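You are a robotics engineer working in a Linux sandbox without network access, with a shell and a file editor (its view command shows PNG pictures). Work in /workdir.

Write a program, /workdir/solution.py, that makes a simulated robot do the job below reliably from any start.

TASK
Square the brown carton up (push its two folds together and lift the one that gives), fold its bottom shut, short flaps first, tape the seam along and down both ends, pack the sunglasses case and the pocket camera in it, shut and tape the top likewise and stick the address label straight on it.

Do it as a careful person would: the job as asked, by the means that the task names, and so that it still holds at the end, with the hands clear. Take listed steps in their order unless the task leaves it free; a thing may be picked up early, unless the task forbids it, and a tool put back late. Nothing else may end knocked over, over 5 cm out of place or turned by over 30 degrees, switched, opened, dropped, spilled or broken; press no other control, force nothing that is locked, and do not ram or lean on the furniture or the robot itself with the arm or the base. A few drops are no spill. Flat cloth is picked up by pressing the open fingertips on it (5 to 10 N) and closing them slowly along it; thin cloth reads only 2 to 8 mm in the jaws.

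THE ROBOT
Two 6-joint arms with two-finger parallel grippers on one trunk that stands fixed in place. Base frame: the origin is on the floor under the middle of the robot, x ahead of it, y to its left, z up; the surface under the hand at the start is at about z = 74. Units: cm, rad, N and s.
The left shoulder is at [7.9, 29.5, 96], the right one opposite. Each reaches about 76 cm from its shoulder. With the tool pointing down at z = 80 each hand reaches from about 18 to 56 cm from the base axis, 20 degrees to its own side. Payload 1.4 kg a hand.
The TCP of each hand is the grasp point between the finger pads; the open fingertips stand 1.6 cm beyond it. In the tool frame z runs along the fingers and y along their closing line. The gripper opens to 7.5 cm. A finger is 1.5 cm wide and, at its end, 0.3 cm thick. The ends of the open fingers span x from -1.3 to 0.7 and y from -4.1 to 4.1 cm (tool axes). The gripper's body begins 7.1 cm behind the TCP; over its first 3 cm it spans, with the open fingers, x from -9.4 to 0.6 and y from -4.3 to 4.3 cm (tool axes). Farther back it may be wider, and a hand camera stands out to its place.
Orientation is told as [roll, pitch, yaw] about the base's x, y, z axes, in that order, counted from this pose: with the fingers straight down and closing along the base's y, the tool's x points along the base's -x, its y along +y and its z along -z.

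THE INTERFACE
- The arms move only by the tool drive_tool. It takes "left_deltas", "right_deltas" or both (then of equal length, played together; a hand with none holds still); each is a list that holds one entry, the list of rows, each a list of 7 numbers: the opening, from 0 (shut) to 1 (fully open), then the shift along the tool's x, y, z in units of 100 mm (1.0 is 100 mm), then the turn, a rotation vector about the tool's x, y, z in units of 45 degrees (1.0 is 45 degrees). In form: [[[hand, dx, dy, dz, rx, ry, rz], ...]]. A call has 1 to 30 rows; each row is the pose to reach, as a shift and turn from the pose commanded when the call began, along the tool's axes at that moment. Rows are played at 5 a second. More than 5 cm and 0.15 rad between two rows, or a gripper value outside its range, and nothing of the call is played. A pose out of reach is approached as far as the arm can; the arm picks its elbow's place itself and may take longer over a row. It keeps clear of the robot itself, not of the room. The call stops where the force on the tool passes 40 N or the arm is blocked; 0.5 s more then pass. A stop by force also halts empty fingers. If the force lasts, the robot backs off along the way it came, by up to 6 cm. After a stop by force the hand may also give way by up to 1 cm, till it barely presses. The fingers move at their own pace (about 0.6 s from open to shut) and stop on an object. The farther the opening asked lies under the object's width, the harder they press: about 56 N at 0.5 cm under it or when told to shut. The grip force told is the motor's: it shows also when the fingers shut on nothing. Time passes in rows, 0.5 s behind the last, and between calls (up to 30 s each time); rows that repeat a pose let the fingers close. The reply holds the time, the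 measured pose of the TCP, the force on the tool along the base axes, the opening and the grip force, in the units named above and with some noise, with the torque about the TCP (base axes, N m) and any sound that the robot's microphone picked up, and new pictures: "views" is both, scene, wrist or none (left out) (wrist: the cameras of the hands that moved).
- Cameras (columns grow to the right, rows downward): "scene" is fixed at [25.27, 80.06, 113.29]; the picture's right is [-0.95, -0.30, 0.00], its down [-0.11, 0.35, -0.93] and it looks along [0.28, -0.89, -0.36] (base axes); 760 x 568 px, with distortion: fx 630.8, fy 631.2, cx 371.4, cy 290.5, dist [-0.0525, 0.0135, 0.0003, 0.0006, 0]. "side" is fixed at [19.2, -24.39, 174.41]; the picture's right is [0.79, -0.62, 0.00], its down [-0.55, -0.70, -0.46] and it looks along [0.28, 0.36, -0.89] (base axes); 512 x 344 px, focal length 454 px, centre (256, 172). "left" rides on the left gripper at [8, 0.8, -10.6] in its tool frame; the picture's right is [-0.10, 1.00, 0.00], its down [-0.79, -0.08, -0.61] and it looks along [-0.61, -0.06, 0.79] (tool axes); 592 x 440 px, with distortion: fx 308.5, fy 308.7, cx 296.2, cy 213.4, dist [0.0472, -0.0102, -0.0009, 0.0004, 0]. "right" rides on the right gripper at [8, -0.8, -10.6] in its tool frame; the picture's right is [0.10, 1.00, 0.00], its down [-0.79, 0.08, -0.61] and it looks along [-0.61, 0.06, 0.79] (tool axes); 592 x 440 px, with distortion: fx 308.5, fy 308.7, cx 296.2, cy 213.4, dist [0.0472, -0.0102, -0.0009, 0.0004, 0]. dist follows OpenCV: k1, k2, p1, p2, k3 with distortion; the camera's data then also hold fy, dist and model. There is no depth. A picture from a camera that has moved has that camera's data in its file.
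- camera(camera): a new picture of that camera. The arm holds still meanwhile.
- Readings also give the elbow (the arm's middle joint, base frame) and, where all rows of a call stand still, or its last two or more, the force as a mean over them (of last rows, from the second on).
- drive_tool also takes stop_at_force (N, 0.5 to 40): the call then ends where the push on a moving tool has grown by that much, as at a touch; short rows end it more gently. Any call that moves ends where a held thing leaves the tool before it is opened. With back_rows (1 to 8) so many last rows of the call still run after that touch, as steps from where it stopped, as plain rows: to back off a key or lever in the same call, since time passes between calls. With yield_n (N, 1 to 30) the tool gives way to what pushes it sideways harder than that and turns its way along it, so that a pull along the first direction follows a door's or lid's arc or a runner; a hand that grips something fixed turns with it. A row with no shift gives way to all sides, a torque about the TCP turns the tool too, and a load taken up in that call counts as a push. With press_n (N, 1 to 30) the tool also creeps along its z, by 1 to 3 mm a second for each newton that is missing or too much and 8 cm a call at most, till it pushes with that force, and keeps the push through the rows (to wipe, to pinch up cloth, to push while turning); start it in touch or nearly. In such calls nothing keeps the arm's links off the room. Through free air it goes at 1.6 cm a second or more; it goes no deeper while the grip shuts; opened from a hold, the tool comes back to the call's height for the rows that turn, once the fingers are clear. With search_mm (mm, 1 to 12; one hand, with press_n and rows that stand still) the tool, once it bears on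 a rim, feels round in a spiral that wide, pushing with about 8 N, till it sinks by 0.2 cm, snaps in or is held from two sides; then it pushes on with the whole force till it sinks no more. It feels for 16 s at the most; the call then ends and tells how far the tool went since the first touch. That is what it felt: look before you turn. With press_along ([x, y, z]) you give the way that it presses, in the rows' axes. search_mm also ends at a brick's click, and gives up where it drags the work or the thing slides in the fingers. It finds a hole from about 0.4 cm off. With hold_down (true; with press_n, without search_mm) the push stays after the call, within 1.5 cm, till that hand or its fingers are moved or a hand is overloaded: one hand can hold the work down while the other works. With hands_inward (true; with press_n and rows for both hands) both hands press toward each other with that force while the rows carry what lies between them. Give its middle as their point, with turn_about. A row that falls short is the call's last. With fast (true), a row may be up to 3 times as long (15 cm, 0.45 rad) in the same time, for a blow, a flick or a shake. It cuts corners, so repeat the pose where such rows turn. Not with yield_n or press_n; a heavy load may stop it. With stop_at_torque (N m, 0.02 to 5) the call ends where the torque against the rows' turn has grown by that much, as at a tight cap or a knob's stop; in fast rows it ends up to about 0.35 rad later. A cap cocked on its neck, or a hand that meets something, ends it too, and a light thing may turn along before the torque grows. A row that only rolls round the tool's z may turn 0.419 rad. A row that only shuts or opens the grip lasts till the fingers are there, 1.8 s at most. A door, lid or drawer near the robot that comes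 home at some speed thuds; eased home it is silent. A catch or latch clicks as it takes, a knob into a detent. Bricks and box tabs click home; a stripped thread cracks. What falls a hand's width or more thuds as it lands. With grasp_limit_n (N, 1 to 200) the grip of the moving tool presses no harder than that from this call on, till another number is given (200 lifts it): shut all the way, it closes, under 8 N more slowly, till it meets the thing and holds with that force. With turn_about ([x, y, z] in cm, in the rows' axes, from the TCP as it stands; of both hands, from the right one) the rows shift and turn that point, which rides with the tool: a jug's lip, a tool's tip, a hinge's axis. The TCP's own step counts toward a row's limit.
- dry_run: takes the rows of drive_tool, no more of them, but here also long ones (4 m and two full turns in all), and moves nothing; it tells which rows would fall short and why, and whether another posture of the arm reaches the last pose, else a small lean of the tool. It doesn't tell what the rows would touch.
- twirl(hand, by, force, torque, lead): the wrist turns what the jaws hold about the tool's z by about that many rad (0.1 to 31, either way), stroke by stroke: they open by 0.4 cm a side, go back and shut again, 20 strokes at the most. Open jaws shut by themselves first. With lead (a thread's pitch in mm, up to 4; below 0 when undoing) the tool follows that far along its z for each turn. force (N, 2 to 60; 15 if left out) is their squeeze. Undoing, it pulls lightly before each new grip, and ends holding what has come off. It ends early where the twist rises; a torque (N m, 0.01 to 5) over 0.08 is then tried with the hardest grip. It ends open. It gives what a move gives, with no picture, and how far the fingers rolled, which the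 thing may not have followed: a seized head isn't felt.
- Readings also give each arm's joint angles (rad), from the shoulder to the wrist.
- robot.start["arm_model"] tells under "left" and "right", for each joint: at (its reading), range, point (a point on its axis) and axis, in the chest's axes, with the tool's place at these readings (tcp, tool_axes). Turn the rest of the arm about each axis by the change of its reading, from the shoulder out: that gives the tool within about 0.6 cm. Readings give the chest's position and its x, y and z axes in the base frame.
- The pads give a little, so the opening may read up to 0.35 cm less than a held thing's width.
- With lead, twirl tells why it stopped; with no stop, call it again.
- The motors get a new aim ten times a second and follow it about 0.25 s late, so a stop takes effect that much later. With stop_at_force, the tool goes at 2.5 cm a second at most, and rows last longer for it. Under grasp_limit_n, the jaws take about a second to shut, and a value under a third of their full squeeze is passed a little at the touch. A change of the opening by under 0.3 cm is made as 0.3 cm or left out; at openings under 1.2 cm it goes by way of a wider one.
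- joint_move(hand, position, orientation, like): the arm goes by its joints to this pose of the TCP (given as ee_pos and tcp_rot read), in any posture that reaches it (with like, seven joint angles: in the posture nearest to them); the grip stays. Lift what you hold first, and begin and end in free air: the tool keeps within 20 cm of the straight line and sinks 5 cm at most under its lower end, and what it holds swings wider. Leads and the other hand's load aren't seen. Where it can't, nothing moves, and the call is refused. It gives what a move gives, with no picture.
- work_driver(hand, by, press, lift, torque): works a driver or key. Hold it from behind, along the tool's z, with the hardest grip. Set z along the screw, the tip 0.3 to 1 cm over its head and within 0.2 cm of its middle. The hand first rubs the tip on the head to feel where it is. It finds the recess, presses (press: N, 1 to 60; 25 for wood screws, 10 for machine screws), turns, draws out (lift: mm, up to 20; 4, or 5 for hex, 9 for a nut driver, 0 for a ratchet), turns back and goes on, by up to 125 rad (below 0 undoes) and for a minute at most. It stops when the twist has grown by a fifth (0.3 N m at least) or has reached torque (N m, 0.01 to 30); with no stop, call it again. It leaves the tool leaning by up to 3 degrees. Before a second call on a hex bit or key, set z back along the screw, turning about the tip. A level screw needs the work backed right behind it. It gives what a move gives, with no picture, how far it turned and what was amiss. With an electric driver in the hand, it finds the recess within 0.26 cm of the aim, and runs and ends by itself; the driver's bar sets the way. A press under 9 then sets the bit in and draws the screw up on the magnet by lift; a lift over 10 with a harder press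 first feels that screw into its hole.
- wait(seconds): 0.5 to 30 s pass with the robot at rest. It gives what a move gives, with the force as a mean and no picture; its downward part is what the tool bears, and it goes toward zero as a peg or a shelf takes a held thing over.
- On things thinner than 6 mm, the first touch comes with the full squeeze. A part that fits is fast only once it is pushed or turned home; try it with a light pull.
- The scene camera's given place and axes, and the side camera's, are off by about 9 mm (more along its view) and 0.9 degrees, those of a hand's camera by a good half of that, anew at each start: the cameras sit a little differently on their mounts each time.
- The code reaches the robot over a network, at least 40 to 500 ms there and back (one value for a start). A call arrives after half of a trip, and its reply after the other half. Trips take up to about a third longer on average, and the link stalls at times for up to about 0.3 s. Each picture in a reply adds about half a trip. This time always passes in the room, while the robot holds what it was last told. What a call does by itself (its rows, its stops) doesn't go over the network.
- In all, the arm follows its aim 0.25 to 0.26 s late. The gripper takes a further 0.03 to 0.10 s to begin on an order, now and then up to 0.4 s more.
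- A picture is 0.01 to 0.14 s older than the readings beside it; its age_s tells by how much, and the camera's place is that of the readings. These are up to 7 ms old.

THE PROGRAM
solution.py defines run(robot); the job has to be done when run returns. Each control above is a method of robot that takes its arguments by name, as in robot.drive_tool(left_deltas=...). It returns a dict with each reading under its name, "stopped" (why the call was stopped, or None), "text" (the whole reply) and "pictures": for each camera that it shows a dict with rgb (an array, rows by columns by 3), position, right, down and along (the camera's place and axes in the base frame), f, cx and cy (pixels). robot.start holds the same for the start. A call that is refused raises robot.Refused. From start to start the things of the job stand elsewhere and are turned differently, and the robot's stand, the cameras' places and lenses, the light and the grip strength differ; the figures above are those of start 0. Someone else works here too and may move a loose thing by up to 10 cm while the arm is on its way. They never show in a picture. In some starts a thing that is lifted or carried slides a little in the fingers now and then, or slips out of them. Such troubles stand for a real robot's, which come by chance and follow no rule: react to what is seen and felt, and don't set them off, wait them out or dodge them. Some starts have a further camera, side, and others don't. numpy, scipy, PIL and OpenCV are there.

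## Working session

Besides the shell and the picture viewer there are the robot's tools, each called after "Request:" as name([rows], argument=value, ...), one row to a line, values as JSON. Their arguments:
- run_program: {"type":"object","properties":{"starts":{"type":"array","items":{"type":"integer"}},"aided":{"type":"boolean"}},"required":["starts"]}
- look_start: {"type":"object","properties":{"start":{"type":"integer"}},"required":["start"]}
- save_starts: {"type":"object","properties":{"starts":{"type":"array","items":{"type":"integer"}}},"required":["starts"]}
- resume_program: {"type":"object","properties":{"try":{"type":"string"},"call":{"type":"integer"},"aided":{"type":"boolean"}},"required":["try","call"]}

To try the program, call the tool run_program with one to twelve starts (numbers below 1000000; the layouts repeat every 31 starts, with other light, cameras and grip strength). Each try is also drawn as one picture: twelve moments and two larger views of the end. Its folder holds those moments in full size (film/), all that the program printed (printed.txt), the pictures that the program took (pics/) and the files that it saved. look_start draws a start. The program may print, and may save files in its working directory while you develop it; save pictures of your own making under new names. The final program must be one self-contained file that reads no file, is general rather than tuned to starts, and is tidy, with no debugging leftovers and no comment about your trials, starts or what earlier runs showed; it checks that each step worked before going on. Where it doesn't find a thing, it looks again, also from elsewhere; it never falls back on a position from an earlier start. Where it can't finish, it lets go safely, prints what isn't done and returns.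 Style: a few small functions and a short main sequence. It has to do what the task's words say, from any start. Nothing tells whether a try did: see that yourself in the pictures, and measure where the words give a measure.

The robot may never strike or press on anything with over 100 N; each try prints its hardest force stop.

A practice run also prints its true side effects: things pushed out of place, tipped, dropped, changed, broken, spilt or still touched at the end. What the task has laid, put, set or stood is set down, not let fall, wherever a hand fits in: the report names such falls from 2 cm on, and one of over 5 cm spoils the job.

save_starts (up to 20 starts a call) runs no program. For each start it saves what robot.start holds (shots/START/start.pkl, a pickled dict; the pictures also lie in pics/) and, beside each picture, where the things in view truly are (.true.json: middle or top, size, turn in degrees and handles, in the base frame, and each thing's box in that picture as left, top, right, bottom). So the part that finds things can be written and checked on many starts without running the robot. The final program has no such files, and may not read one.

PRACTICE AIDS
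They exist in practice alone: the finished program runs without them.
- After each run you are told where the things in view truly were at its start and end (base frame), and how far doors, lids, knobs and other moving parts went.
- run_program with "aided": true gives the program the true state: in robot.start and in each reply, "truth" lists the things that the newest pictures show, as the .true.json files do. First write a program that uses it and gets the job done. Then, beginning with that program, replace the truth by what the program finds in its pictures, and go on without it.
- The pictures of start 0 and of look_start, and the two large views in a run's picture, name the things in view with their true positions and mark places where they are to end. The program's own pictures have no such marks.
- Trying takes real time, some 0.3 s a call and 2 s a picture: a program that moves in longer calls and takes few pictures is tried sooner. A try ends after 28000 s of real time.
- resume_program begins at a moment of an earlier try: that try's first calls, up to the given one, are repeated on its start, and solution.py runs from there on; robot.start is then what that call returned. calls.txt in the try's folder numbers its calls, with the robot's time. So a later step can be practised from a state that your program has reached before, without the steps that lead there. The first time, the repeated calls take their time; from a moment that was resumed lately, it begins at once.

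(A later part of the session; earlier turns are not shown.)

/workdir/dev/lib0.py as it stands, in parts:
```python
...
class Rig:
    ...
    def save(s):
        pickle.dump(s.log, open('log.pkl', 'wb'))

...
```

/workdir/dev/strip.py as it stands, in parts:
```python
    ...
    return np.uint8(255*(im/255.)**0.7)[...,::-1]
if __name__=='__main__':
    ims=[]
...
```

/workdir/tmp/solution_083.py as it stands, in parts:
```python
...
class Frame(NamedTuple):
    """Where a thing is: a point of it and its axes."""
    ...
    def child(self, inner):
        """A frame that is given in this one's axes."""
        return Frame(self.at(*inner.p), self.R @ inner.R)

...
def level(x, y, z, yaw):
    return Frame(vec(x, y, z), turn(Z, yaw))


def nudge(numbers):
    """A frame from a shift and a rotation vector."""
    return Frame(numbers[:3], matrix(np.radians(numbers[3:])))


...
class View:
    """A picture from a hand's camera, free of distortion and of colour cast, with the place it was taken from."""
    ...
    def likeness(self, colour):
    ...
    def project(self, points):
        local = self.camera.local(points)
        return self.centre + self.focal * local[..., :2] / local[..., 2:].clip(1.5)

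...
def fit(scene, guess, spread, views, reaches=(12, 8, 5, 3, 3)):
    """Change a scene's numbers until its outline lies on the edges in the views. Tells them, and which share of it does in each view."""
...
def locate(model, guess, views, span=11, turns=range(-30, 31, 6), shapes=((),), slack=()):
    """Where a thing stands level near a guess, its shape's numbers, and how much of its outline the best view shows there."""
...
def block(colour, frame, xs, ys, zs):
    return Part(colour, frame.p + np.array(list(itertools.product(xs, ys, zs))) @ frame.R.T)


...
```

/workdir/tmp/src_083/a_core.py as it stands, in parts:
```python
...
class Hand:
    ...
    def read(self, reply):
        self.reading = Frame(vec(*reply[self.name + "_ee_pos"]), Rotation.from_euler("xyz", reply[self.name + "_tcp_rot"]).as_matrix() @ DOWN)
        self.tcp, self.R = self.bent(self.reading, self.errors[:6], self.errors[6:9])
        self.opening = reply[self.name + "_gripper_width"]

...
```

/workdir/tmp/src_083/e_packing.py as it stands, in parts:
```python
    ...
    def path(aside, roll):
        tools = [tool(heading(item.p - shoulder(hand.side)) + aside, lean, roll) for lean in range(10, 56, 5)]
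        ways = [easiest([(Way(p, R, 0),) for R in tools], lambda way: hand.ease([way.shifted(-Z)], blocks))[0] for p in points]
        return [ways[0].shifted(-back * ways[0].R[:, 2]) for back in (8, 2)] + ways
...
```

```bash
cd /workdir && ls runs/083_start107/pics/*.png | sed 's/.*\///' | tr '\n' ' '; cat > dev/ends2.py <<'E'
import sys,glob,os,json
from PIL import Image, ImageDraw
import numpy as np, cv2
run=sys.argv[1]
ds=sorted(glob.glob(f'runs/{run}_start*'))
W,H=320,238
M=Image.new('RGB',(W*4,H*((len(ds)+3)//4)))
for i,d in enumerate(ds):
    fs=sorted(glob.glob(d+'/pics/*_right.png'),key=lambda f:int(os.path.basename(f).split('_')[0]))
    im=Image.open(fs[-1]).convert('RGB').resize((W,H),Image.LANCZOS)
    ImageDraw.Draw(im).text((4,4),d[-8:],fill=(255,0,0))
    M.paste(im,(W*(i%4),H*(i//4)))
M.save(f'tmp/ends2_{run}.png')
E
python3 dev/ends2.py 083
```

```text
000_left.png 000_right.png 000_scene.png 000_side.png 004_left.png 006_right.png 010_left.png 013_left.png 017_left.png 020_left.png 024_left.png 027_left.png 031_left.png 035_left.png 038_left.png 042_right.png 045_right.png 049_right.png 052_right.png 056_right.png 060_right.png 063_right.png 067_right.png 070_right.png 074_left.png 079_right.png 083_left.png 084_right.png 097_left.png 098_right.png 118_left.png 119_right.png 154_left.png 155_right.png 170_left.png 171_right.png 187_left.png 188_right.png 203_left.png 204_right.png 229_left.png 230_right.png 243_left.png 244_right.png 247_left.png 299_left.png 300_right.png 303_right.png 306_left.png 311_left.png 324_left.png 328_left.png 329_right.png 332_left.png 336_left.png 348_right.png 381_right.png 434_left.png 435_right.png 438_right.png 442_left.png 443_right.png 446_left.png 461_left.png 462_right.png 478_left.png 479_right.png 492_left.png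 493_right.png 506_left.png 507_right.png 510_right.png 514_right.png 538_left.png 539_right.png 548_left.png 549_right.png 553_right.png 557_right.png 581_left.png 582_right.png 594_left.png 595_right.png 609_left.png 610_right.png 624_left.png 625_right.png 649_left.png 650_right.png 662_left.png 663_right.png 721_left.png 722_right.png 725_right.png 727_left.png 728_right.png 732_left.png 736_left.png 747_right.png 778_right.png 832_left.png 833_right.png 836_right.png 842_left.png 846_left.png 859_left.png 862_left.png 863_right.png 866_right.png 870_right.png 873_left.png 874_right.png 887_left.png 928_left.png 929_right.png 931_left.png 932_right.png 
```

View /workdir/tmp/ends2_083.png

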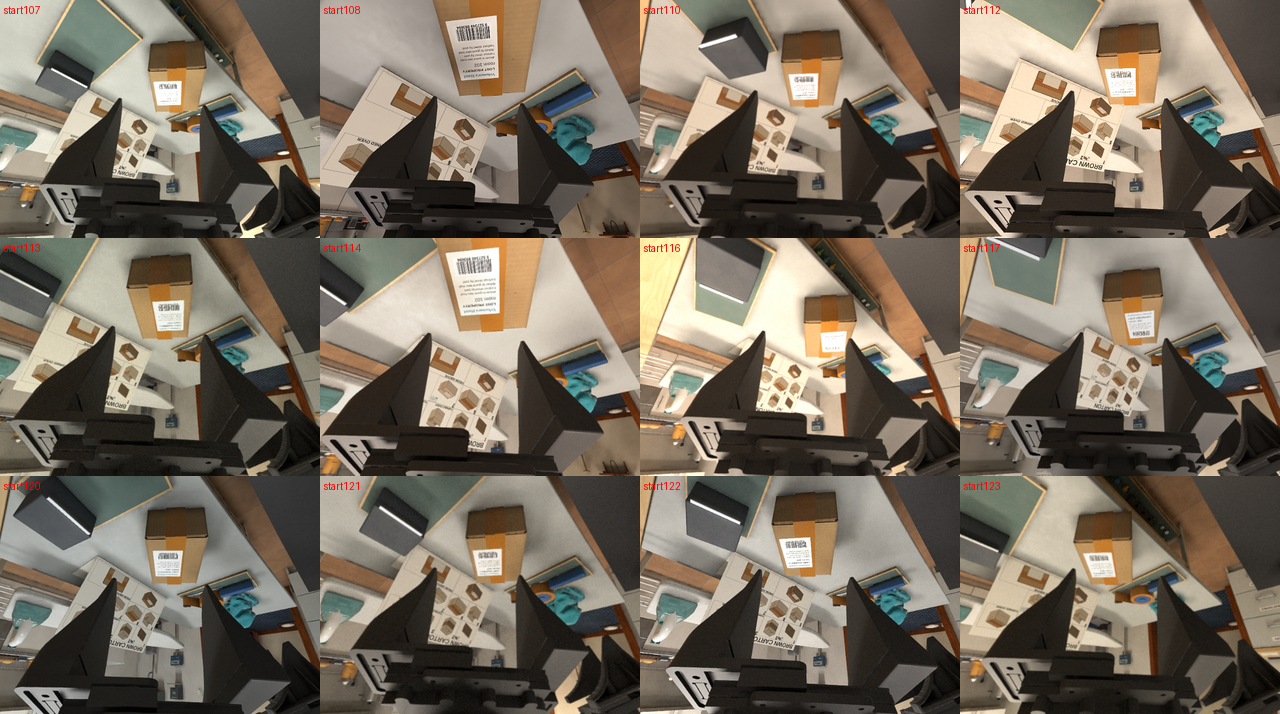

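```bash
cd /workdir && cat > dev/unfold.py <<'E'
"""Unfolded views (near wall | top | far wall) after each taping."""
import sys,glob,os,json
sys.path.insert(0,'/workdir')
import importlib.util
spec=importlib.util.spec_from_file_location('S','/workdir/tmp/solution_083.py');S=importlib.util.module_from_spec(spec);spec.loader.exec_module(S)
from PIL import Image, ImageDraw
import numpy as np, cv2
from multiprocessing import Pool
class H:
    grey=None; errors=None; mount=S.Frame(S.ZERO,np.eye(3))
    def camera(self,r,e): return r
def load(f,h):
    p=json.load(open(f[:-4]+'.json')); p['rgb']=np.array(Image.open(f).convert('RGB')); return S.View(h,p)
PX=7
def patch(view,box,o,u,v,w,h):
    a,b=np.meshgrid((np.arange(int(w*PX))+.5)/PX,(np.arange(int(h*PX))+.5)/PX)
    pts=box.p+(np.array(o)+a[...,None]*np.array(u)+b[...,None]*np.array(v))@box.R.T
    px=view.project(pts).astype(np.float32)
    im=cv2.remap(view.rgb,px[...,0],px[...,1],cv2.INTER_CUBIC).astype(float)
    return (im*np.array([190,150,100])/np.percentile(im.reshape(-1,3),60,axis=0)).clip(0,255).astype(np.uint8)
def pose(view):
    g=S.level(40,6,S.TABLE+S.HIGH+.35,-42)
    box,shape,share=S.locate(S.carton_parts,g,[view],16,range(-30,31,6),[(0,90,90,90,90)],(1,1,1,1,1))
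    def scene(n): return [S.block('card',box.child(S.nudge(n)),(-7.35,7.35),(-10.35,10.35),(-10.45,0.35))]
    view.maps['card']=np.maximum(view.likeness('card'),view.likeness('tape'))
    n,sh=S.fit(scene,np.zeros(6),(1,1,1,3,3,3),[view])
    return box.child(S.nudge(n))
def one(d):
    fs=sorted(glob.glob(d+'/pics/*_right.png')+glob.glob(d+'/pics/*_left.png'),key=lambda f:int(os.path.basename(f).split('_')[0]))
    num=[int(os.path.basename(f).split('_')[0]) for f in fs]
    hs={'left':H(),'right':H()}
    for s in hs: load([f for f in fs if s in f][1],hs[s])
    ks=[k for k in range(2,len(fs)-2) if 'left' in fs[k] and num[k]-num[k-1]>40 and 'right' in fs[k-1] and num[k-1]-num[k-2]>5 and 'right' in fs[k+1]]
    rows=[]
    for k in (ks[0],ks[-1]):
        L,R=load(fs[k],hs['left']),load(fs[k+1],hs['right'])
        bl,br=pose(L),pose(R)
        rows.append(np.hstack([patch(R,br,(-7.35,-10.35,-10.45),(0,0,1),(1,0,0),10.8,14.7),patch(R,br,(-7.35,-10.35,.35),(0,1,0),(1,0,0),20.7,14.7)]))
    return np.hstack([rows[0],np.zeros((rows[0].shape[0],4,3),np.uint8),rows[1]]),[num[k] for k in ks]
if __name__=='__main__':
    run=sys.argv[1]
    ds=sorted(glob.glob(f'runs/{run}_start*'))
    out=Pool(4).map(one,ds)
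    h,w=out[0][0].shape[:2]
    M=Image.new('RGB',((w+14)*3,(h+16)*((len(ds)+2)//3)))
    for i,(d,(im,ks)) in enumerate(zip(ds,out)):
        M.paste(Image.fromarray(im),((w+14)*(i%3),(h+16)*(i//3)+14))
        ImageDraw.Draw(M).text(((w+14)*(i%3),(h+16)*(i//3)+2),d[-8:]+' '+str(ks))
    M.save(f'tmp/unfold_{run}.png')
E
OMP_NUM_THREADS=1 python3 dev/unfold.py 083
```

```text
(no output)
```

View /workdir/tmp/unfold_083.png

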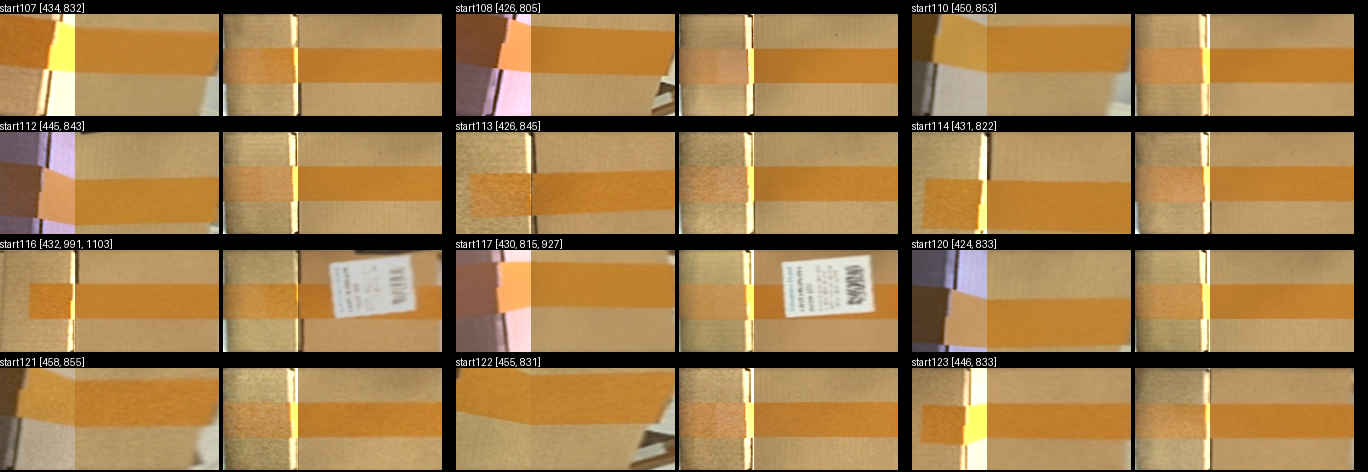

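```bash
cd /workdir && python3 - <<'E'
s=open('dev/unfold.py').read()
s=s.replace("def pose(view):\n    g=S.level(40,6,S.TABLE+S.HIGH+.35,-42)","def pose(view,foot):\n    g=S.level(40,6,S.TABLE+S.HIGH+foot,-42)")
s=s.replace("(-10.45,0.35))]","(-10.1-foot,0.35))]")
s=s.replace("for k in (ks[0],ks[-1]):","for k,foot in zip(ks,(7,.35)):").replace("bl,br=pose(L),pose(R)","br=pose(R,foot)")
open('dev/unfold.py','w').write(s)
E
OMP_NUM_THREADS=1 python3 dev/unfold.py 083
```

```text
(no output)
```

View /workdir/tmp/unfold_083.png

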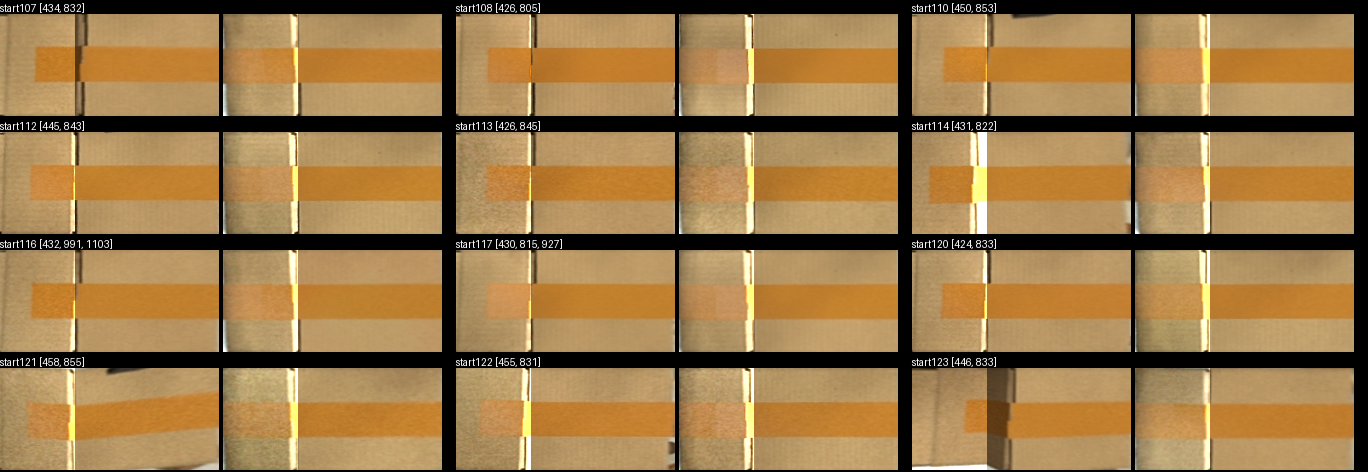

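Request:
run_program(starts=[124,125,126,127,128,129,130,131,132,133,134,135])

```text
start 124: the program ran to its end; ended at 2090 s after 1226 calls; force stops 1, the hardest at 40 N; side effects: none; picture: runs/084_start124/film.png
truly, at the start (base frame, cm): brown carton middle [47.4, 25.4, 74.2], turned -90.0 degrees; sunglasses case middle [64.2, -14.2, 77.1], turned 96.0 degrees; brown carton inside top [42.9, 25.4, 81.3], turned -90.0 degrees; pocket camera middle [72.4, -13.3, 76.9], turned 96.0 degrees; address label middle [52.4, -15.5, 82.7], turned 96.0 degrees; brown carton back bottom flap middle [38.7, 11.4, 75.1], turned to 0.0 degrees (shut 90.0, open 0.0); brown carton front bottom flap middle [38.7, 25.4, 74.2], turned to 0.0 degrees (shut 90.0, open 0.0); brown carton left bottom flap middle [39.1, 28.4, 74.8], turned to 0.0 degrees (shut 90.0, open 0.0); brown carton back wall middle [47.4, 11.4, 75.1], turned to 178.0 degrees (shut 90.0, open 0.0); brown carton right wall middle [47.4, 8.4, 74.4], turned to 2.0 degrees (shut 90.0, open 0.0); brown carton left wall middle [47.4, 28.4, 74.8], turned to 2.0 degrees (shut 90.0, open 0.0); label feeder middle [49.9, -15.8, 78.9], turned 96.0 degrees; brown carton back top flap middle [56.0, 11.4, 75.1], turned to 0.0 degrees (shut 90.0, open 0.0); brown carton right top flap middle [55.6, 8.4, 74.4], turned to -0.0 degrees (shut 90.0, open 0.0); brown carton front top flap middle [56.0, 25.4, 74.2], turned to 0.0 degrees (shut 90.0, open 0.0); brown carton left top flap middle [55.6, 28.4, 74.8], turned to 0.0 degrees (shut 90.0, open 0.0)
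truly, at the end (base frame, cm): brown carton middle [53.5, 8.3, 79.2], turned -90.0 degrees; sunglasses case middle [42.2, 10.1, 76.6], turned 90.0 degrees; brown carton inside top [46.4, 8.2, 74.8], turned -90.0 degrees; pocket camera middle [50.1, 10.2, 76.3], turned 88.0 degrees; address label middle [44.4, 6.8, 84.5], turned 0.0 degrees; brown carton back top flap middle [42.7, 7.8, 84.3], turned to 90.2 degrees (shut 90.0, open 0.0); brown carton left top flap middle [46.4, 14.7, 83.9], turned to 89.9 degrees (shut 90.0, open 0.0); brown carton back wall middle [39.2, 7.8, 79.2], turned to 91.6 degrees (shut 90.0, open 0.0); brown carton right top flap middle [46.3, 1.4, 83.9], turned to 89.9 degrees (shut 90.0, open 0.0); brown carton front top flap middle [50.0, 8.2, 84.3], turned to 90.2 degrees (shut 90.0, open 0.0); brown carton left wall middle [46.3, 18.2, 79.2], turned to 88.4 degrees (shut 90.0, open 0.0); label feeder middle [49.8, -15.8, 78.9], turned 96.0 degrees; brown carton right wall middle [46.4, -2.1, 79.2], turned to 88.4 degrees (shut 90.0, open 0.0); brown carton back bottom flap middle [42.7, 7.8, 74.2], turned to 90.0 degrees (shut 90.0, open 0.0); brown carton left bottom flap middle [46.4, 14.7, 74.5], turned to 89.7 degrees (shut 90.0, open 0.0); brown carton front bottom flap middle [50.0, 8.2, 74.2], turned to 90.0 degrees (shut 90.0, open 0.0)
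truly, parts that move: brown carton back bottom flap turns from 90 (shut) to 0 (open) degrees: 0 at the start, -6.2 to 90.3 on the way, 90 at the end; brown carton front bottom flap turns from 90 (shut) to 0 (open) degrees: 0 at the start, 0 to 90.3 on the way, 90 at the end; brown carton left bottom flap turns from 90 (shut) to 0 (open) degrees: 0 at the start, 0 to 147.4 on the way, 89.7 at the end; brown carton back wall turns from 90 (shut) to 0 (open) degrees: 178 at the start, 45 to 178 on the way, 91.6 at the end; brown carton right wall turns from 90 (shut) to 0 (open) degrees: 2 at the start, 2 to 135 on the way, 88.4 at the end; brown carton left wall turns from 90 (shut) to 0 (open) degrees: 2 at the start, 2 to 135 on the way, 88.4 at the end; brown carton back top flap turns from 90 (shut) to 0 (open) degrees: 0 at the start, -0.3 to 90.3 on the way, 90.2 at the end; brown carton right top flap turns from 90 (shut) to 0 (open) degrees: -0 at the start, -0.1 to 146.9 on the way, 89.9 at the end
pack_case: stopped in row 2 (right hand): the held thing left the tool; the commanded pose is now the measured one
pack_case: stopped in row 2 (right hand): the held thing left the tool; the commanded pose is now the measured one
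pack_case: the fingers did not get round the case
pack_camera: stopped in row 5 (right hand): the force on the tool passed its limit at 40 N (the readings are from after the stop); the commanded pose is now the measured one
pack_camera: the hand does not get at the camera
pack_camera: the fingers did not get round the camera
The carton is packed, taped and labelled.

start 125: the program ran to its end; ended at 1497 s after 942 calls; force stops 3, the hardest at 53 N; side effects: none; picture: runs/084_start125/film.png
truly, at the start (base frame, cm): brown carton middle [46.2, 15.2, 74.2], turned -83.0 degrees; sunglasses case middle [37.5, -25.2, 77.1], turned -98.0 degrees; brown carton inside top [41.8, 14.7, 81.3], turned -83.0 degrees; pocket camera middle [29.3, -24.1, 76.9], turned -98.0 degrees; address label middle [49.2, -26.8, 82.7], turned -98.0 degrees; brown carton left bottom flap middle [37.7, 17.2, 74.8], turned to 0.0 degrees (shut 90.0, open 0.0); brown carton front bottom flap middle [37.7, 14.2, 74.2], turned to 0.0 degrees (shut 90.0, open 0.0); lost property board middle [42.0, -25.8, 74.6], turned -98.0 degrees; brown carton back bottom flap middle [39.4, 0.3, 75.1], turned to 0.0 degrees (shut 90.0, open 0.0); label feeder middle [51.8, -27.1, 78.9], turned -98.0 degrees; brown carton left wall middle [45.9, 18.2, 74.8], turned to 2.0 degrees (shut 90.0, open 0.0); brown carton right bottom flap middle [40.1, -2.6, 74.4], turned to -0.0 degrees (shut 90.0, open 0.0); brown carton back wall middle [47.9, 1.3, 75.1], turned to 178.0 degrees (shut 90.0, open 0.0); blue tape gun middle [36.9, 35.3, 78.1], turned 0.0 degrees; brown carton left top flap middle [54.1, 19.2, 74.8], turned to 0.0 degrees (shut 90.0, open 0.0); brown carton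 front top flap middle [54.8, 16.3, 74.2], turned to 0.0 degrees (shut 90.0, open 0.0)
truly, at the end (base frame, cm): brown carton middle [44.3, -4.6, 79.2], turned -130.0 degrees; sunglasses case middle [35.9, 2.9, 76.6], turned 52.0 degrees; brown carton inside top [38.8, 0.0, 74.8], turned -130.0 degrees; pocket camera middle [42.2, -1.5, 76.4], turned 48.0 degrees; address label middle [40.5, -1.5, 84.5], turned -40.0 degrees; brown carton right top flap middle [34.5, -5.1, 83.9], turned to 90.0 degrees (shut 90.0, open 0.0); brown carton back top flap middle [35.9, 2.2, 84.3], turned to 90.2 degrees (shut 90.0, open 0.0); brown carton right wall middle [32.2, -7.9, 79.2], turned to 89.1 degrees (shut 90.0, open 0.0); brown carton back wall middle [33.2, 4.5, 79.2], turned to 90.9 degrees (shut 90.0, open 0.0); brown carton left top flap middle [43.0, 5.0, 83.9], turned to 90.0 degrees (shut 90.0, open 0.0); brown carton front top flap middle [41.6, -2.3, 84.3], turned to 90.3 degrees (shut 90.0, open 0.0); brown carton left wall middle [45.2, 7.8, 79.2], turned to 89.1 degrees (shut 90.0, open 0.0); brown carton back bottom flap middle [35.9, 2.2, 74.2], turned to 90.0 degrees (shut 90.0, open 0.0); blue tape gun middle [36.8, 35.4, 78.1], turned 0.0 degrees; lost property board middle [42.0, -25.8, 74.6], turned -98.0 degrees; brown carton left bottom flap middle [43.0, 5.0, 74.5], turned to 89.7 degrees (shut 90.0, open 0.0)
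truly, parts that move: brown carton left bottom flap turns from 90 (shut) to 0 (open) degrees: 0 at the start, 0 to 145.4 on the way, 89.7 at the end; brown carton front bottom flap turns from 90 (shut) to 0 (open) degrees: 0 at the start, 0 to 90.3 on the way, 90 at the end; brown carton back bottom flap turns from 90 (shut) to 0 (open) degrees: 0 at the start, -22.1 to 90.4 on the way, 90 at the end; brown carton left wall turns from 90 (shut) to 0 (open) degrees: 2 at the start, 2 to 135 on the way, 89.1 at the end; brown carton right bottom flap turns from 90 (shut) to 0 (open) degrees: -0 at the start, -0.3 to 147.6 on the way, 89.7 at the end; brown carton back wall turns from 90 (shut) to 0 (open) degrees: 178 at the start, 45 to 178 on the way, 90.9 at the end; brown carton left top flap turns from 90 (shut) to 0 (open) degrees: 0 at the start, 0 to 138.2 on the way, 90 at the end; brown carton front top flap turns from 90 (shut) to 0 (open) degrees: 0 at the start, -3.8 to 90.4 on the way, 90.3 at the end
square_up: stopped in row 3 (left hand): the force on the tool passed its limit at 40 N (the readings are from after the stop); the commanded pose is now the measured one
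square_up: stopped in row 2 (left hand): the force on the tool passed its limit at 40 N (the readings are from after the stop); the commanded pose is now the measured one
square_up: stopped in row 3 (left hand): the force on the tool passed its limit at 53 N (the readings are from after the stop); the commanded pose is now the measured one
The carton is packed, taped and labelled.

start 126: the program ran to its end; ended at 1475 s after 871 calls; force stops 0; side effects: none; picture: runs/084_start126/film.png
truly, at the start (base frame, cm): brown carton middle [42.5, 11.4, 74.2], turned -72.0 degrees; sunglasses case middle [41.4, -30.4, 77.1], turned -97.0 degrees; brown carton inside top [38.3, 10.0, 81.3], turned -72.0 degrees; pocket camera middle [33.2, -29.4, 76.9], turned -97.0 degrees; address label middle [53.1, -31.9, 82.7], turned -97.0 degrees; brown carton left bottom flap middle [33.7, 11.7, 74.8], turned to 0.0 degrees (shut 90.0, open 0.0); brown carton front bottom flap middle [34.3, 8.7, 74.2], turned to 0.0 degrees (shut 90.0, open 0.0); brown carton back bottom flap middle [38.7, -4.6, 75.1], turned to 0.0 degrees (shut 90.0, open 0.0); brown carton left wall middle [41.5, 14.2, 74.8], turned to 2.0 degrees (shut 90.0, open 0.0); lost property board middle [45.9, -31.0, 74.6], turned -97.0 degrees; brown carton right bottom flap middle [40.0, -7.4, 74.4], turned to -0.0 degrees (shut 90.0, open 0.0); brown carton back wall middle [46.9, -1.9, 75.1], turned to 178.0 degrees (shut 90.0, open 0.0); label feeder middle [55.7, -32.2, 78.9], turned -97.0 degrees; brown carton right wall middle [47.8, -4.8, 74.4], turned to 2.0 degrees (shut 90.0, open 0.0); brown carton left top flap middle [49.4, 16.8, 74.8], turned to 0.0 degrees (shut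 90.0, open 0.0); brown carton front top flap middle [50.7, 14.1, 74.2], turned to 0.0 degrees (shut 90.0, open 0.0)
truly, at the end (base frame, cm): brown carton middle [43.1, -4.2, 79.2], turned -130.0 degrees; sunglasses case middle [34.7, 3.6, 76.6], turned 49.0 degrees; brown carton inside top [37.6, 0.4, 74.8], turned -130.0 degrees; pocket camera middle [40.8, -1.3, 76.4], turned 49.0 degrees; address label middle [39.1, -1.4, 84.5], turned -38.0 degrees; brown carton right top flap middle [33.3, -4.6, 83.9], turned to 90.0 degrees (shut 90.0, open 0.0); brown carton back top flap middle [34.8, 2.7, 84.3], turned to 90.2 degrees (shut 90.0, open 0.0); brown carton right wall middle [31.0, -7.4, 79.2], turned to 89.4 degrees (shut 90.0, open 0.0); brown carton back wall middle [32.0, 5.0, 79.2], turned to 90.6 degrees (shut 90.0, open 0.0); brown carton left top flap middle [41.9, 5.4, 83.9], turned to 90.0 degrees (shut 90.0, open 0.0); brown carton front top flap middle [40.4, -1.9, 84.3], turned to 90.3 degrees (shut 90.0, open 0.0); brown carton left wall middle [44.2, 8.1, 79.2], turned to 89.4 degrees (shut 90.0, open 0.0); brown carton right bottom flap middle [33.3, -4.6, 74.5], turned to 89.7 degrees (shut 90.0, open 0.0); brown carton back bottom flap middle [34.8, 2.7, 74.2], turned to 90.0 degrees (shut 90.0, open 0.0); brown carton left bottom flap middle [41.9, 5.4, 74.5], turned to 89.7 degrees (shut 90.0, open 0.0); brown carton front bottom flap middle [40.4, -1.9, 74.2], turned to 90.0 degrees (shut 90.0, open 0.0)
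truly, parts that move: brown carton left bottom flap turns from 90 (shut) to 0 (open) degrees: 0 at the start, 0 to 147.5 on the way, 89.7 at the end; brown carton front bottom flap turns from 90 (shut) to 0 (open) degrees: 0 at the start, 0 to 90.4 on the way, 90 at the end; brown carton back bottom flap turns from 90 (shut) to 0 (open) degrees: 0 at the start, -6 to 90.4 on the way, 90 at the end; brown carton left wall turns from 90 (shut) to 0 (open) degrees: 2 at the start, 2 to 135 on the way, 89.4 at the end; brown carton right bottom flap turns from 90 (shut) to 0 (open) degrees: -0 at the start, -0 to 148.1 on the way, 89.7 at the end; brown carton back wall turns from 90 (shut) to 0 (open) degrees: 178 at the start, 45 to 178 on the way, 90.6 at the end; brown carton right wall turns from 90 (shut) to 0 (open) degrees: 2 at the start, 2 to 135 on the way, 89.4 at the end; brown carton left top flap turns from 90 (shut) to 0 (open) degrees: 0 at the start, 0 to 138.2 on the way, 90 at the end
The carton is packed, taped and labelled.

start 127: the program ran to its end; ended at 995 s after 608 calls; force stops 0; side effects: none; picture: runs/084_start127/film.png
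truly, at the start (base frame, cm): brown carton middle [42.8, 20.1, 74.2], turned -99.0 degrees; sunglasses case middle [43.6, -20.8, 77.1], turned -95.0 degrees; brown carton inside top [38.4, 20.8, 81.3], turned -99.0 degrees; pocket camera middle [35.3, -20.1, 76.9], turned -95.0 degrees; address label middle [55.3, -21.7, 82.7], turned -95.0 degrees; brown carton back bottom flap middle [32.2, 7.6, 75.1], turned to 0.0 degrees (shut 90.0, open 0.0); brown carton front bottom flap middle [34.3, 21.4, 74.2], turned to 0.0 degrees (shut 90.0, open 0.0); brown carton back wall middle [40.7, 6.3, 75.1], turned to 178.0 degrees (shut 90.0, open 0.0); brown carton left bottom flap middle [35.1, 24.3, 74.8], turned to 0.0 degrees (shut 90.0, open 0.0); brown carton left wall middle [43.3, 23.1, 74.8], turned to 2.0 degrees (shut 90.0, open 0.0); brown carton back top flap middle [49.2, 5.0, 75.1], turned to 0.0 degrees (shut 90.0, open 0.0); brown carton right top flap middle [48.4, 2.0, 74.4], turned to -0.0 degrees (shut 90.0, open 0.0); brown carton front top flap middle [51.3, 18.8, 74.2], turned to 0.0 degrees (shut 90.0, open 0.0); brown carton left top flap middle [51.4, 21.8, 74.8], turned to 0.0 degrees (shut 90.0, open 0.0); blue tape gun middle [45.5, 41.0, 78.1], turned 0.0 degrees; lost property board middle [48.1, -21.2, 74.6], turned -95.0 degrees
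truly, at the end (base frame, cm): brown carton middle [40.3, 9.4, 79.2], turned -56.0 degrees; sunglasses case middle [47.9, -16.4, 77.8], turned -90.0 degrees; brown carton inside top [34.3, 5.4, 74.8], turned -56.0 degrees; pocket camera middle [35.3, -20.1, 76.9], turned -95.0 degrees; address label middle [55.5, -21.7, 82.7], turned -95.0 degrees; brown carton left top flap middle [28.8, 13.5, 87.5], turned to 0.5 degrees (shut 90.0, open 0.0); brown carton back top flap middle [28.7, 0.9, 87.9], turned to 0.1 degrees (shut 90.0, open 0.0); brown carton front top flap middle [40.3, 9.4, 87.9], turned to -0.1 degrees (shut 90.0, open 0.0); brown carton left wall middle [28.8, 13.6, 79.2], turned to 87.4 degrees (shut 90.0, open 0.0); brown carton right top flap middle [40.2, -3.3, 87.5], turned to -0.0 degrees (shut 90.0, open 0.0); brown carton back wall middle [28.7, 0.9, 79.2], turned to 92.6 degrees (shut 90.0, open 0.0); brown carton left bottom flap middle [30.9, 10.7, 74.6], turned to 89.9 degrees (shut 90.0, open 0.0); brown carton right wall middle [40.2, -3.3, 79.2], turned to 87.4 degrees (shut 90.0, open 0.0); brown carton back bottom flap middle [31.7, 2.9, 74.2], turned to 90.3 degrees (shut 90.0, open 0.0); brown carton front bottom flap middle [37.3, 7.4, 74.2], turned to 90.2 degrees (shut 90.0, open 0.0); brown carton right bottom flap middle [38.1, -0.4, 74.6], turned to 89.9 degrees (shut 90.0, open 0.0)
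truly, parts that move: brown carton back bottom flap turns from 90 (shut) to 0 (open) degrees: 0 at the start, -5.6 to 90.3 on the way, 90.3 at the end; brown carton front bottom flap turns from 90 (shut) to 0 (open) degrees: 0 at the start, 0 to 90.4 on the way, 90.2 at the end; brown carton back wall turns from 90 (shut) to 0 (open) degrees: 178 at the start, 45 to 178 on the way, 92.6 at the end; brown carton left bottom flap turns from 90 (shut) to 0 (open) degrees: 0 at the start, 0 to 147.5 on the way, 89.9 at the end; brown carton left wall turns from 90 (shut) to 0 (open) degrees: 2 at the start, 2 to 135 on the way, 87.4 at the end; brown carton back top flap turns from 90 (shut) to 0 (open) degrees: 0 at the start, -0.9 to 2.5 on the way, 0.1 at the end; brown carton right top flap turns from 90 (shut) to 0 (open) degrees: -0 at the start, -0 to -0 on the way, -0 at the end; brown carton front top flap turns from 90 (shut) to 0 (open) degrees: 0 at the start, -5.5 to 10.9 on the way, -0.1 at the end
pack_case: the fingers did not get round the case
pack_case: the fingers did not get round the case
pack_case: the case is not in the jaws
pack_case: the fingers did not get round the case
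Not done: fill carton, shut top, tape top, stick label

start 128: the program ran to its end; ended at 1636 s after 891 calls; force stops 1, the hardest at 40 N; side effects: none; picture: runs/084_start128/film.png
truly, at the start (base frame, cm): brown carton middle [48.3, 29.8, 74.2], turned -84.0 degrees; sunglasses case middle [47.9, -11.4, 77.1], turned -92.0 degrees; brown carton inside top [43.9, 29.4, 81.3], turned -84.0 degrees; pocket camera middle [39.6, -11.0, 76.9], turned -92.0 degrees; address label middle [59.7, -11.9, 82.7], turned -92.0 degrees; brown carton left bottom flap middle [39.8, 32.0, 74.8], turned to 0.0 degrees (shut 90.0, open 0.0); brown carton front bottom flap middle [39.7, 28.9, 74.2], turned to 0.0 degrees (shut 90.0, open 0.0); brown carton back bottom flap middle [41.2, 15.0, 75.1], turned to 0.0 degrees (shut 90.0, open 0.0); brown carton left wall middle [48.0, 32.8, 74.8], turned to 2.0 degrees (shut 90.0, open 0.0); brown carton back wall middle [49.8, 15.9, 75.1], turned to 178.0 degrees (shut 90.0, open 0.0); brown carton right wall middle [50.1, 12.9, 74.4], turned to 2.0 degrees (shut 90.0, open 0.0); brown carton left top flap middle [56.2, 33.7, 74.8], turned to 0.0 degrees (shut 90.0, open 0.0); brown carton front top flap middle [56.9, 30.7, 74.2], turned to 0.0 degrees (shut 90.0, open 0.0); brown carton back top flap middle [58.4, 16.8, 75.1], turned to 0.0 degrees (shut 90.0, open 0.0); brown carton right top flap middle [58.3, 13.8, 74.4], turned to -0.0 degrees (shut 90.0, open 0.0); blue tape gun middle [51.6, 52.3, 78.1], turned -3.0 degrees
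truly, at the end (base frame, cm): brown carton middle [44.6, 8.7, 79.2], turned -131.0 degrees; sunglasses case middle [36.5, 15.9, 76.6], turned 52.0 degrees; brown carton inside top [39.2, 13.3, 74.8], turned -131.0 degrees; pocket camera middle [42.9, 12.4, 76.3], turned 48.0 degrees; address label middle [40.4, 11.7, 84.5], turned -39.0 degrees; brown carton back top flap middle [36.2, 15.5, 84.3], turned to 90.2 degrees (shut 90.0, open 0.0); brown carton right top flap middle [34.7, 8.2, 83.9], turned to 89.9 degrees (shut 90.0, open 0.0); brown carton back wall middle [33.5, 17.8, 79.2], turned to 91.3 degrees (shut 90.0, open 0.0); brown carton front top flap middle [41.9, 11.0, 84.3], turned to 90.2 degrees (shut 90.0, open 0.0); brown carton left top flap middle [43.4, 18.2, 83.9], turned to 89.9 degrees (shut 90.0, open 0.0); brown carton right wall middle [32.4, 5.5, 79.2], turned to 88.7 degrees (shut 90.0, open 0.0); brown carton back bottom flap middle [36.2, 15.5, 74.2], turned to 90.0 degrees (shut 90.0, open 0.0); brown carton left wall middle [45.7, 21.0, 79.2], turned to 88.7 degrees (shut 90.0, open 0.0); brown carton front bottom flap middle [41.9, 11.0, 74.2], turned to 90.0 degrees (shut 90.0, open 0.0); brown carton left bottom flap middle [43.4, 18.2, 74.5], turned to 89.7 degrees (shut 90.0, open 0.0); lost property board middle [52.4, -11.6, 74.6], turned -92.0 degrees
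truly, parts that move: brown carton left bottom flap turns from 90 (shut) to 0 (open) degrees: 0 at the start, 0 to 147.6 on the way, 89.7 at the end; brown carton front bottom flap turns from 90 (shut) to 0 (open) degrees: 0 at the start, -4.7 to 90.4 on the way, 90 at the end; brown carton back bottom flap turns from 90 (shut) to 0 (open) degrees: 0 at the start, -5.6 to 90.3 on the way, 90 at the end; brown carton left wall turns from 90 (shut) to 0 (open) degrees: 2 at the start, 2 to 135 on the way, 88.7 at the end; brown carton back wall turns from 90 (shut) to 0 (open) degrees: 178 at the start, 45 to 178 on the way, 91.3 at the end; brown carton right wall turns from 90 (shut) to 0 (open) degrees: 2 at the start, 2 to 135 on the way, 88.7 at the end; brown carton left top flap turns from 90 (shut) to 0 (open) degrees: 0 at the start, 0 to 138.2 on the way, 89.9 at the end; brown carton front top flap turns from 90 (shut) to 0 (open) degrees: 0 at the start, -3.3 to 90.3 on the way, 90.2 at the end
square_up: stopped in row 7 (left hand): the force on the tool passed its limit at 40 N (the readings are from after the stop); the commanded pose is now the measured one
The carton is packed, taped and labelled.

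start 129: the program ran to its end; ended at 1510 s after 883 calls; force stops 0; side effects: none; picture: runs/084_start129/film.png
truly, at the start (base frame, cm): brown carton middle [46.2, 18.1, 74.2], turned -99.0 degrees; sunglasses case middle [48.9, -18.1, 77.1], turned 106.0 degrees; brown carton inside top [41.7, 18.8, 81.3], turned -99.0 degrees; pocket camera middle [56.9, -15.8, 76.9], turned 106.0 degrees; address label middle [37.6, -21.4, 82.7], turned 106.0 degrees; brown carton back bottom flap middle [35.5, 5.5, 75.1], turned to 0.0 degrees (shut 90.0, open 0.0); brown carton front bottom flap middle [37.6, 19.4, 74.2], turned to 0.0 degrees (shut 90.0, open 0.0); brown carton left bottom flap middle [38.5, 22.3, 74.8], turned to 0.0 degrees (shut 90.0, open 0.0); brown carton back wall middle [44.1, 4.3, 75.1], turned to 178.0 degrees (shut 90.0, open 0.0); brown carton right wall middle [43.6, 1.3, 74.4], turned to 2.0 degrees (shut 90.0, open 0.0); brown carton left wall middle [46.6, 21.1, 74.8], turned to 2.0 degrees (shut 90.0, open 0.0); label feeder middle [35.1, -22.2, 78.9], turned 106.0 degrees; brown carton back top flap middle [52.6, 3.0, 75.1], turned to 0.0 degrees (shut 90.0, open 0.0); brown carton right top flap middle [51.8, 0.0, 74.4], turned to -0.0 degrees (shut 90.0, open 0.0); brown carton front top flap middle [54.7, 16.8, 74.2], turned to 0.0 degrees (shut 90.0, open 0.0); brown carton left top flap middle [54.8, 19.8, 74.8], turned to 0.0 degrees (shut 90.0, open 0.0)
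truly, at the end (base frame, cm): brown carton middle [43.4, 5.3, 79.2], turned -130.0 degrees; sunglasses case middle [34.8, 12.7, 76.6], turned 48.0 degrees; brown carton inside top [37.9, 10.0, 74.8], turned -130.0 degrees; pocket camera middle [41.6, 8.8, 76.4], turned 49.0 degrees; address label middle [39.4, 8.8, 84.5], turned 145.0 degrees; brown carton back top flap middle [34.9, 12.1, 84.3], turned to 90.2 degrees (shut 90.0, open 0.0); brown carton right top flap middle [33.5, 4.8, 83.9], turned to 90.0 degrees (shut 90.0, open 0.0); brown carton back wall middle [32.2, 14.4, 79.2], turned to 91.4 degrees (shut 90.0, open 0.0); brown carton front top flap middle [40.6, 7.6, 84.3], turned to 90.3 degrees (shut 90.0, open 0.0); brown carton left top flap middle [42.1, 14.9, 83.9], turned to 90.0 degrees (shut 90.0, open 0.0); label feeder middle [35.1, -22.2, 78.9], turned 106.0 degrees; brown carton right wall middle [31.2, 2.1, 79.2], turned to 88.6 degrees (shut 90.0, open 0.0); brown carton back bottom flap middle [34.9, 12.1, 74.2], turned to 90.0 degrees (shut 90.0, open 0.0); brown carton left wall middle [44.3, 17.7, 79.2], turned to 88.6 degrees (shut 90.0, open 0.0); brown carton left bottom flap middle [42.1, 14.9, 74.5], turned to 89.7 degrees (shut 90.0, open 0.0); brown carton front bottom flap middle [40.6, 7.6, 74.2], turned to 90.0 degrees (shut 90.0, open 0.0)
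truly, parts that move: brown carton back bottom flap turns from 90 (shut) to 0 (open) degrees: 0 at the start, -6.5 to 90.3 on the way, 90 at the end; brown carton front bottom flap turns from 90 (shut) to 0 (open) degrees: 0 at the start, -2.1 to 90.4 on the way, 90 at the end; brown carton left bottom flap turns from 90 (shut) to 0 (open) degrees: 0 at the start, 0 to 147.1 on the way, 89.7 at the end; brown carton back wall turns from 90 (shut) to 0 (open) degrees: 178 at the start, 45 to 178 on the way, 91.4 at the end; brown carton right wall turns from 90 (shut) to 0 (open) degrees: 2 at the start, 2 to 135 on the way, 88.6 at the end; brown carton left wall turns from 90 (shut) to 0 (open) degrees: 2 at the start, 2 to 135 on the way, 88.6 at the end; brown carton back top flap turns from 90 (shut) to 0 (open) degrees: 0 at the start, -1.3 to 90.3 on the way, 90.2 at the end; brown carton right top flap turns from 90 (shut) to 0 (open) degrees: -0 at the start, -0.1 to 138.2 on the way, 90 at the end
The carton is packed, taped and labelled.

start 130: the program ran to its end; ended at 1464 s after 853 calls; force stops 0; side effects: none; picture: runs/084_start130/film.png
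truly, at the start (base frame, cm): brown carton middle [51.2, 9.9, 74.2], turned -98.0 degrees; sunglasses case middle [39.1, -29.9, 77.1], turned -86.0 degrees; brown carton inside top [46.7, 10.5, 81.3], turned -98.0 degrees; pocket camera middle [30.8, -30.5, 76.9], turned -86.0 degrees; address label middle [50.9, -28.9, 82.7], turned -85.0 degrees; lost property board middle [43.6, -29.5, 74.6], turned -85.0 degrees; brown carton back bottom flap middle [40.7, -2.8, 75.1], turned to 0.0 degrees (shut 90.0, open 0.0); brown carton front bottom flap middle [42.6, 11.1, 74.2], turned to 0.0 degrees (shut 90.0, open 0.0); brown carton right bottom flap middle [40.7, -5.8, 74.4], turned to -0.0 degrees (shut 90.0, open 0.0); label feeder middle [53.5, -28.7, 78.9], turned -85.0 degrees; brown carton left bottom flap middle [43.4, 14.0, 74.8], turned to 0.0 degrees (shut 90.0, open 0.0); brown carton right wall middle [48.8, -6.9, 74.4], turned to 2.0 degrees (shut 90.0, open 0.0); brown carton back wall middle [49.2, -3.9, 75.1], turned to 178.0 degrees (shut 90.0, open 0.0); brown carton left wall middle [51.6, 12.9, 74.8], turned to 2.0 degrees (shut 90.0, open 0.0); brown carton right top flap middle [57.0, -8.0, 74.4], turned to -0.0 degrees (shut 90.0, open 0.0); brown carton back top flap middle [57.8, -5.1, 75.1], turned to 0.0 degrees (shut 90.0, open 0.0)
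truly, at the end (base frame, cm): brown carton middle [44.6, -4.7, 79.2], turned -130.0 degrees; sunglasses case middle [36.4, 3.2, 76.6], turned 51.0 degrees; brown carton inside top [39.1, -0.1, 74.8], turned -130.0 degrees; pocket camera middle [42.2, -1.9, 76.4], turned 46.0 degrees; address label middle [40.7, -2.0, 84.5], turned -38.0 degrees; brown carton right top flap middle [34.9, -5.2, 83.9], turned to 90.0 degrees (shut 90.0, open 0.0); brown carton back top flap middle [36.4, 2.3, 84.3], turned to 90.2 degrees (shut 90.0, open 0.0); brown carton right wall middle [32.6, -7.9, 79.2], turned to 90.4 degrees (shut 90.0, open 0.0); brown carton back wall middle [33.7, 4.6, 79.2], turned to 89.6 degrees (shut 90.0, open 0.0); brown carton front top flap middle [41.9, -2.4, 84.3], turned to 90.3 degrees (shut 90.0, open 0.0); brown carton left top flap middle [43.4, 5.0, 83.9], turned to 90.0 degrees (shut 90.0, open 0.0); brown carton left wall middle [45.7, 7.8, 79.2], turned to 90.4 degrees (shut 90.0, open 0.0); brown carton back bottom flap middle [36.4, 2.3, 74.2], turned to 90.0 degrees (shut 90.0, open 0.0); brown carton left bottom flap middle [43.4, 5.0, 74.5], turned to 89.7 degrees (shut 90.0, open 0.0); brown carton front bottom flap middle [41.9, -2.4, 74.2], turned to 90.0 degrees (shut 90.0, open 0.0); lost property board middle [43.6, -29.5, 74.6], turned -85.0 degrees
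truly, parts that move: brown carton back bottom flap turns from 90 (shut) to 0 (open) degrees: 0 at the start, -13.6 to 90.3 on the way, 90 at the end; brown carton front bottom flap turns from 90 (shut) to 0 (open) degrees: 0 at the start, 0 to 90.3 on the way, 90 at the end; brown carton right bottom flap turns from 90 (shut) to 0 (open) degrees: -0 at the start, -0 to 147.3 on the way, 89.7 at the end; brown carton left bottom flap turns from 90 (shut) to 0 (open) degrees: 0 at the start, 0 to 147.5 on the way, 89.7 at the end; brown carton right wall turns from 90 (shut) to 0 (open) degrees: 2 at the start, 2 to 135 on the way, 90.4 at the end; brown carton back wall turns from 90 (shut) to 0 (open) degrees: 178 at the start, 45 to 178 on the way, 89.6 at the end; brown carton left wall turns from 90 (shut) to 0 (open) degrees: 2 at the start, 2 to 135 on the way, 90.4 at the end; brown carton right top flap turns from 90 (shut) to 0 (open) degrees: -0 at the start, -0.5 to 138.3 on the way, 90 at the end
The carton is packed, taped and labelled.

start 131: the program ran to its end; ended at 1651 s after 883 calls; force stops 0; side effects: none; picture: runs/084_start131/film.png
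truly, at the start (base frame, cm): brown carton middle [50.5, 9.8, 74.2], turned -91.0 degrees; sunglasses case middle [50.4, -27.0, 77.1], turned -93.0 degrees; brown carton inside top [46.0, 9.9, 81.3], turned -91.0 degrees; pocket camera middle [42.1, -26.6, 76.9], turned -93.0 degrees; address label middle [62.2, -27.7, 82.7], turned -93.0 degrees; brown carton front bottom flap middle [41.8, 10.0, 74.2], turned to 0.0 degrees (shut 90.0, open 0.0); brown carton back bottom flap middle [41.6, -4.0, 75.1], turned to 0.0 degrees (shut 90.0, open 0.0); brown carton left bottom flap middle [42.3, 13.0, 74.8], turned to 0.0 degrees (shut 90.0, open 0.0); brown carton right bottom flap middle [41.9, -7.0, 74.4], turned to -0.0 degrees (shut 90.0, open 0.0); lost property board middle [54.9, -27.3, 74.6], turned -93.0 degrees; brown carton right wall middle [50.2, -7.2, 74.4], turned to 2.0 degrees (shut 90.0, open 0.0); brown carton back wall middle [50.2, -4.1, 75.1], turned to 178.0 degrees (shut 90.0, open 0.0); brown carton left wall middle [50.5, 12.9, 74.8], turned to 2.0 degrees (shut 90.0, open 0.0); brown carton right top flap middle [58.4, -7.3, 74.4], turned to -0.0 degrees (shut 90.0, open 0.0); label feeder middle [64.8, -27.8, 78.9], turned -93.0 degrees; brown carton back top flap middle [58.9, -4.3, 75.1], turned to 0.0 degrees (shut 90.0, open 0.0)
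truly, at the end (base frame, cm): brown carton middle [44.6, -4.3, 79.2], turned -129.0 degrees; sunglasses case middle [36.2, 3.1, 76.6], turned 50.0 degrees; brown carton inside top [39.1, 0.2, 74.8], turned -129.0 degrees; pocket camera middle [42.2, -1.3, 76.4], turned 51.0 degrees; address label middle [40.7, -1.5, 84.5], turned -38.0 degrees; brown carton right top flap middle [34.7, -5.0, 83.9], turned to 90.0 degrees (shut 90.0, open 0.0); brown carton back top flap middle [36.1, 2.2, 84.3], turned to 90.2 degrees (shut 90.0, open 0.0); brown carton right wall middle [32.5, -7.8, 79.2], turned to 88.6 degrees (shut 90.0, open 0.0); brown carton back wall middle [33.3, 4.5, 79.2], turned to 91.4 degrees (shut 90.0, open 0.0); brown carton front top flap middle [41.9, -2.1, 84.3], turned to 90.3 degrees (shut 90.0, open 0.0); brown carton left top flap middle [43.2, 5.2, 83.9], turned to 90.0 degrees (shut 90.0, open 0.0); brown carton left wall middle [45.4, 8.0, 79.2], turned to 88.6 degrees (shut 90.0, open 0.0); brown carton back bottom flap middle [36.1, 2.2, 74.2], turned to 90.0 degrees (shut 90.0, open 0.0); brown carton left bottom flap middle [43.2, 5.2, 74.5], turned to 89.7 degrees (shut 90.0, open 0.0); brown carton front bottom flap middle [41.9, -2.1, 74.2], turned to 90.0 degrees (shut 90.0, open 0.0)
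truly, parts that move: brown carton front bottom flap turns from 90 (shut) to 0 (open) degrees: 0 at the start, 0 to 90.3 on the way, 90 at the end; brown carton back bottom flap turns from 90 (shut) to 0 (open) degrees: 0 at the start, -13.1 to 90.3 on the way, 90 at the end; brown carton left bottom flap turns from 90 (shut) to 0 (open) degrees: 0 at the start, 0 to 146.6 on the way, 89.7 at the end; brown carton right bottom flap turns from 90 (shut) to 0 (open) degrees: -0 at the start, -0.1 to 147.1 on the way, 89.7 at the end; brown carton right wall turns from 90 (shut) to 0 (open) degrees: 2 at the start, 2 to 135 on the way, 88.6 at the end; brown carton back wall turns from 90 (shut) to 0 (open) degrees: 178 at the start, 45 to 178 on the way, 91.4 at the end; brown carton left wall turns from 90 (shut) to 0 (open) degrees: 2 at the start, 2 to 135 on the way, 88.6 at the end; brown carton right top flap turns from 90 (shut) to 0 (open) degrees: -0 at the start, -1.5 to 138.3 on the way, 90 at the end
The carton is packed, taped and labelled.

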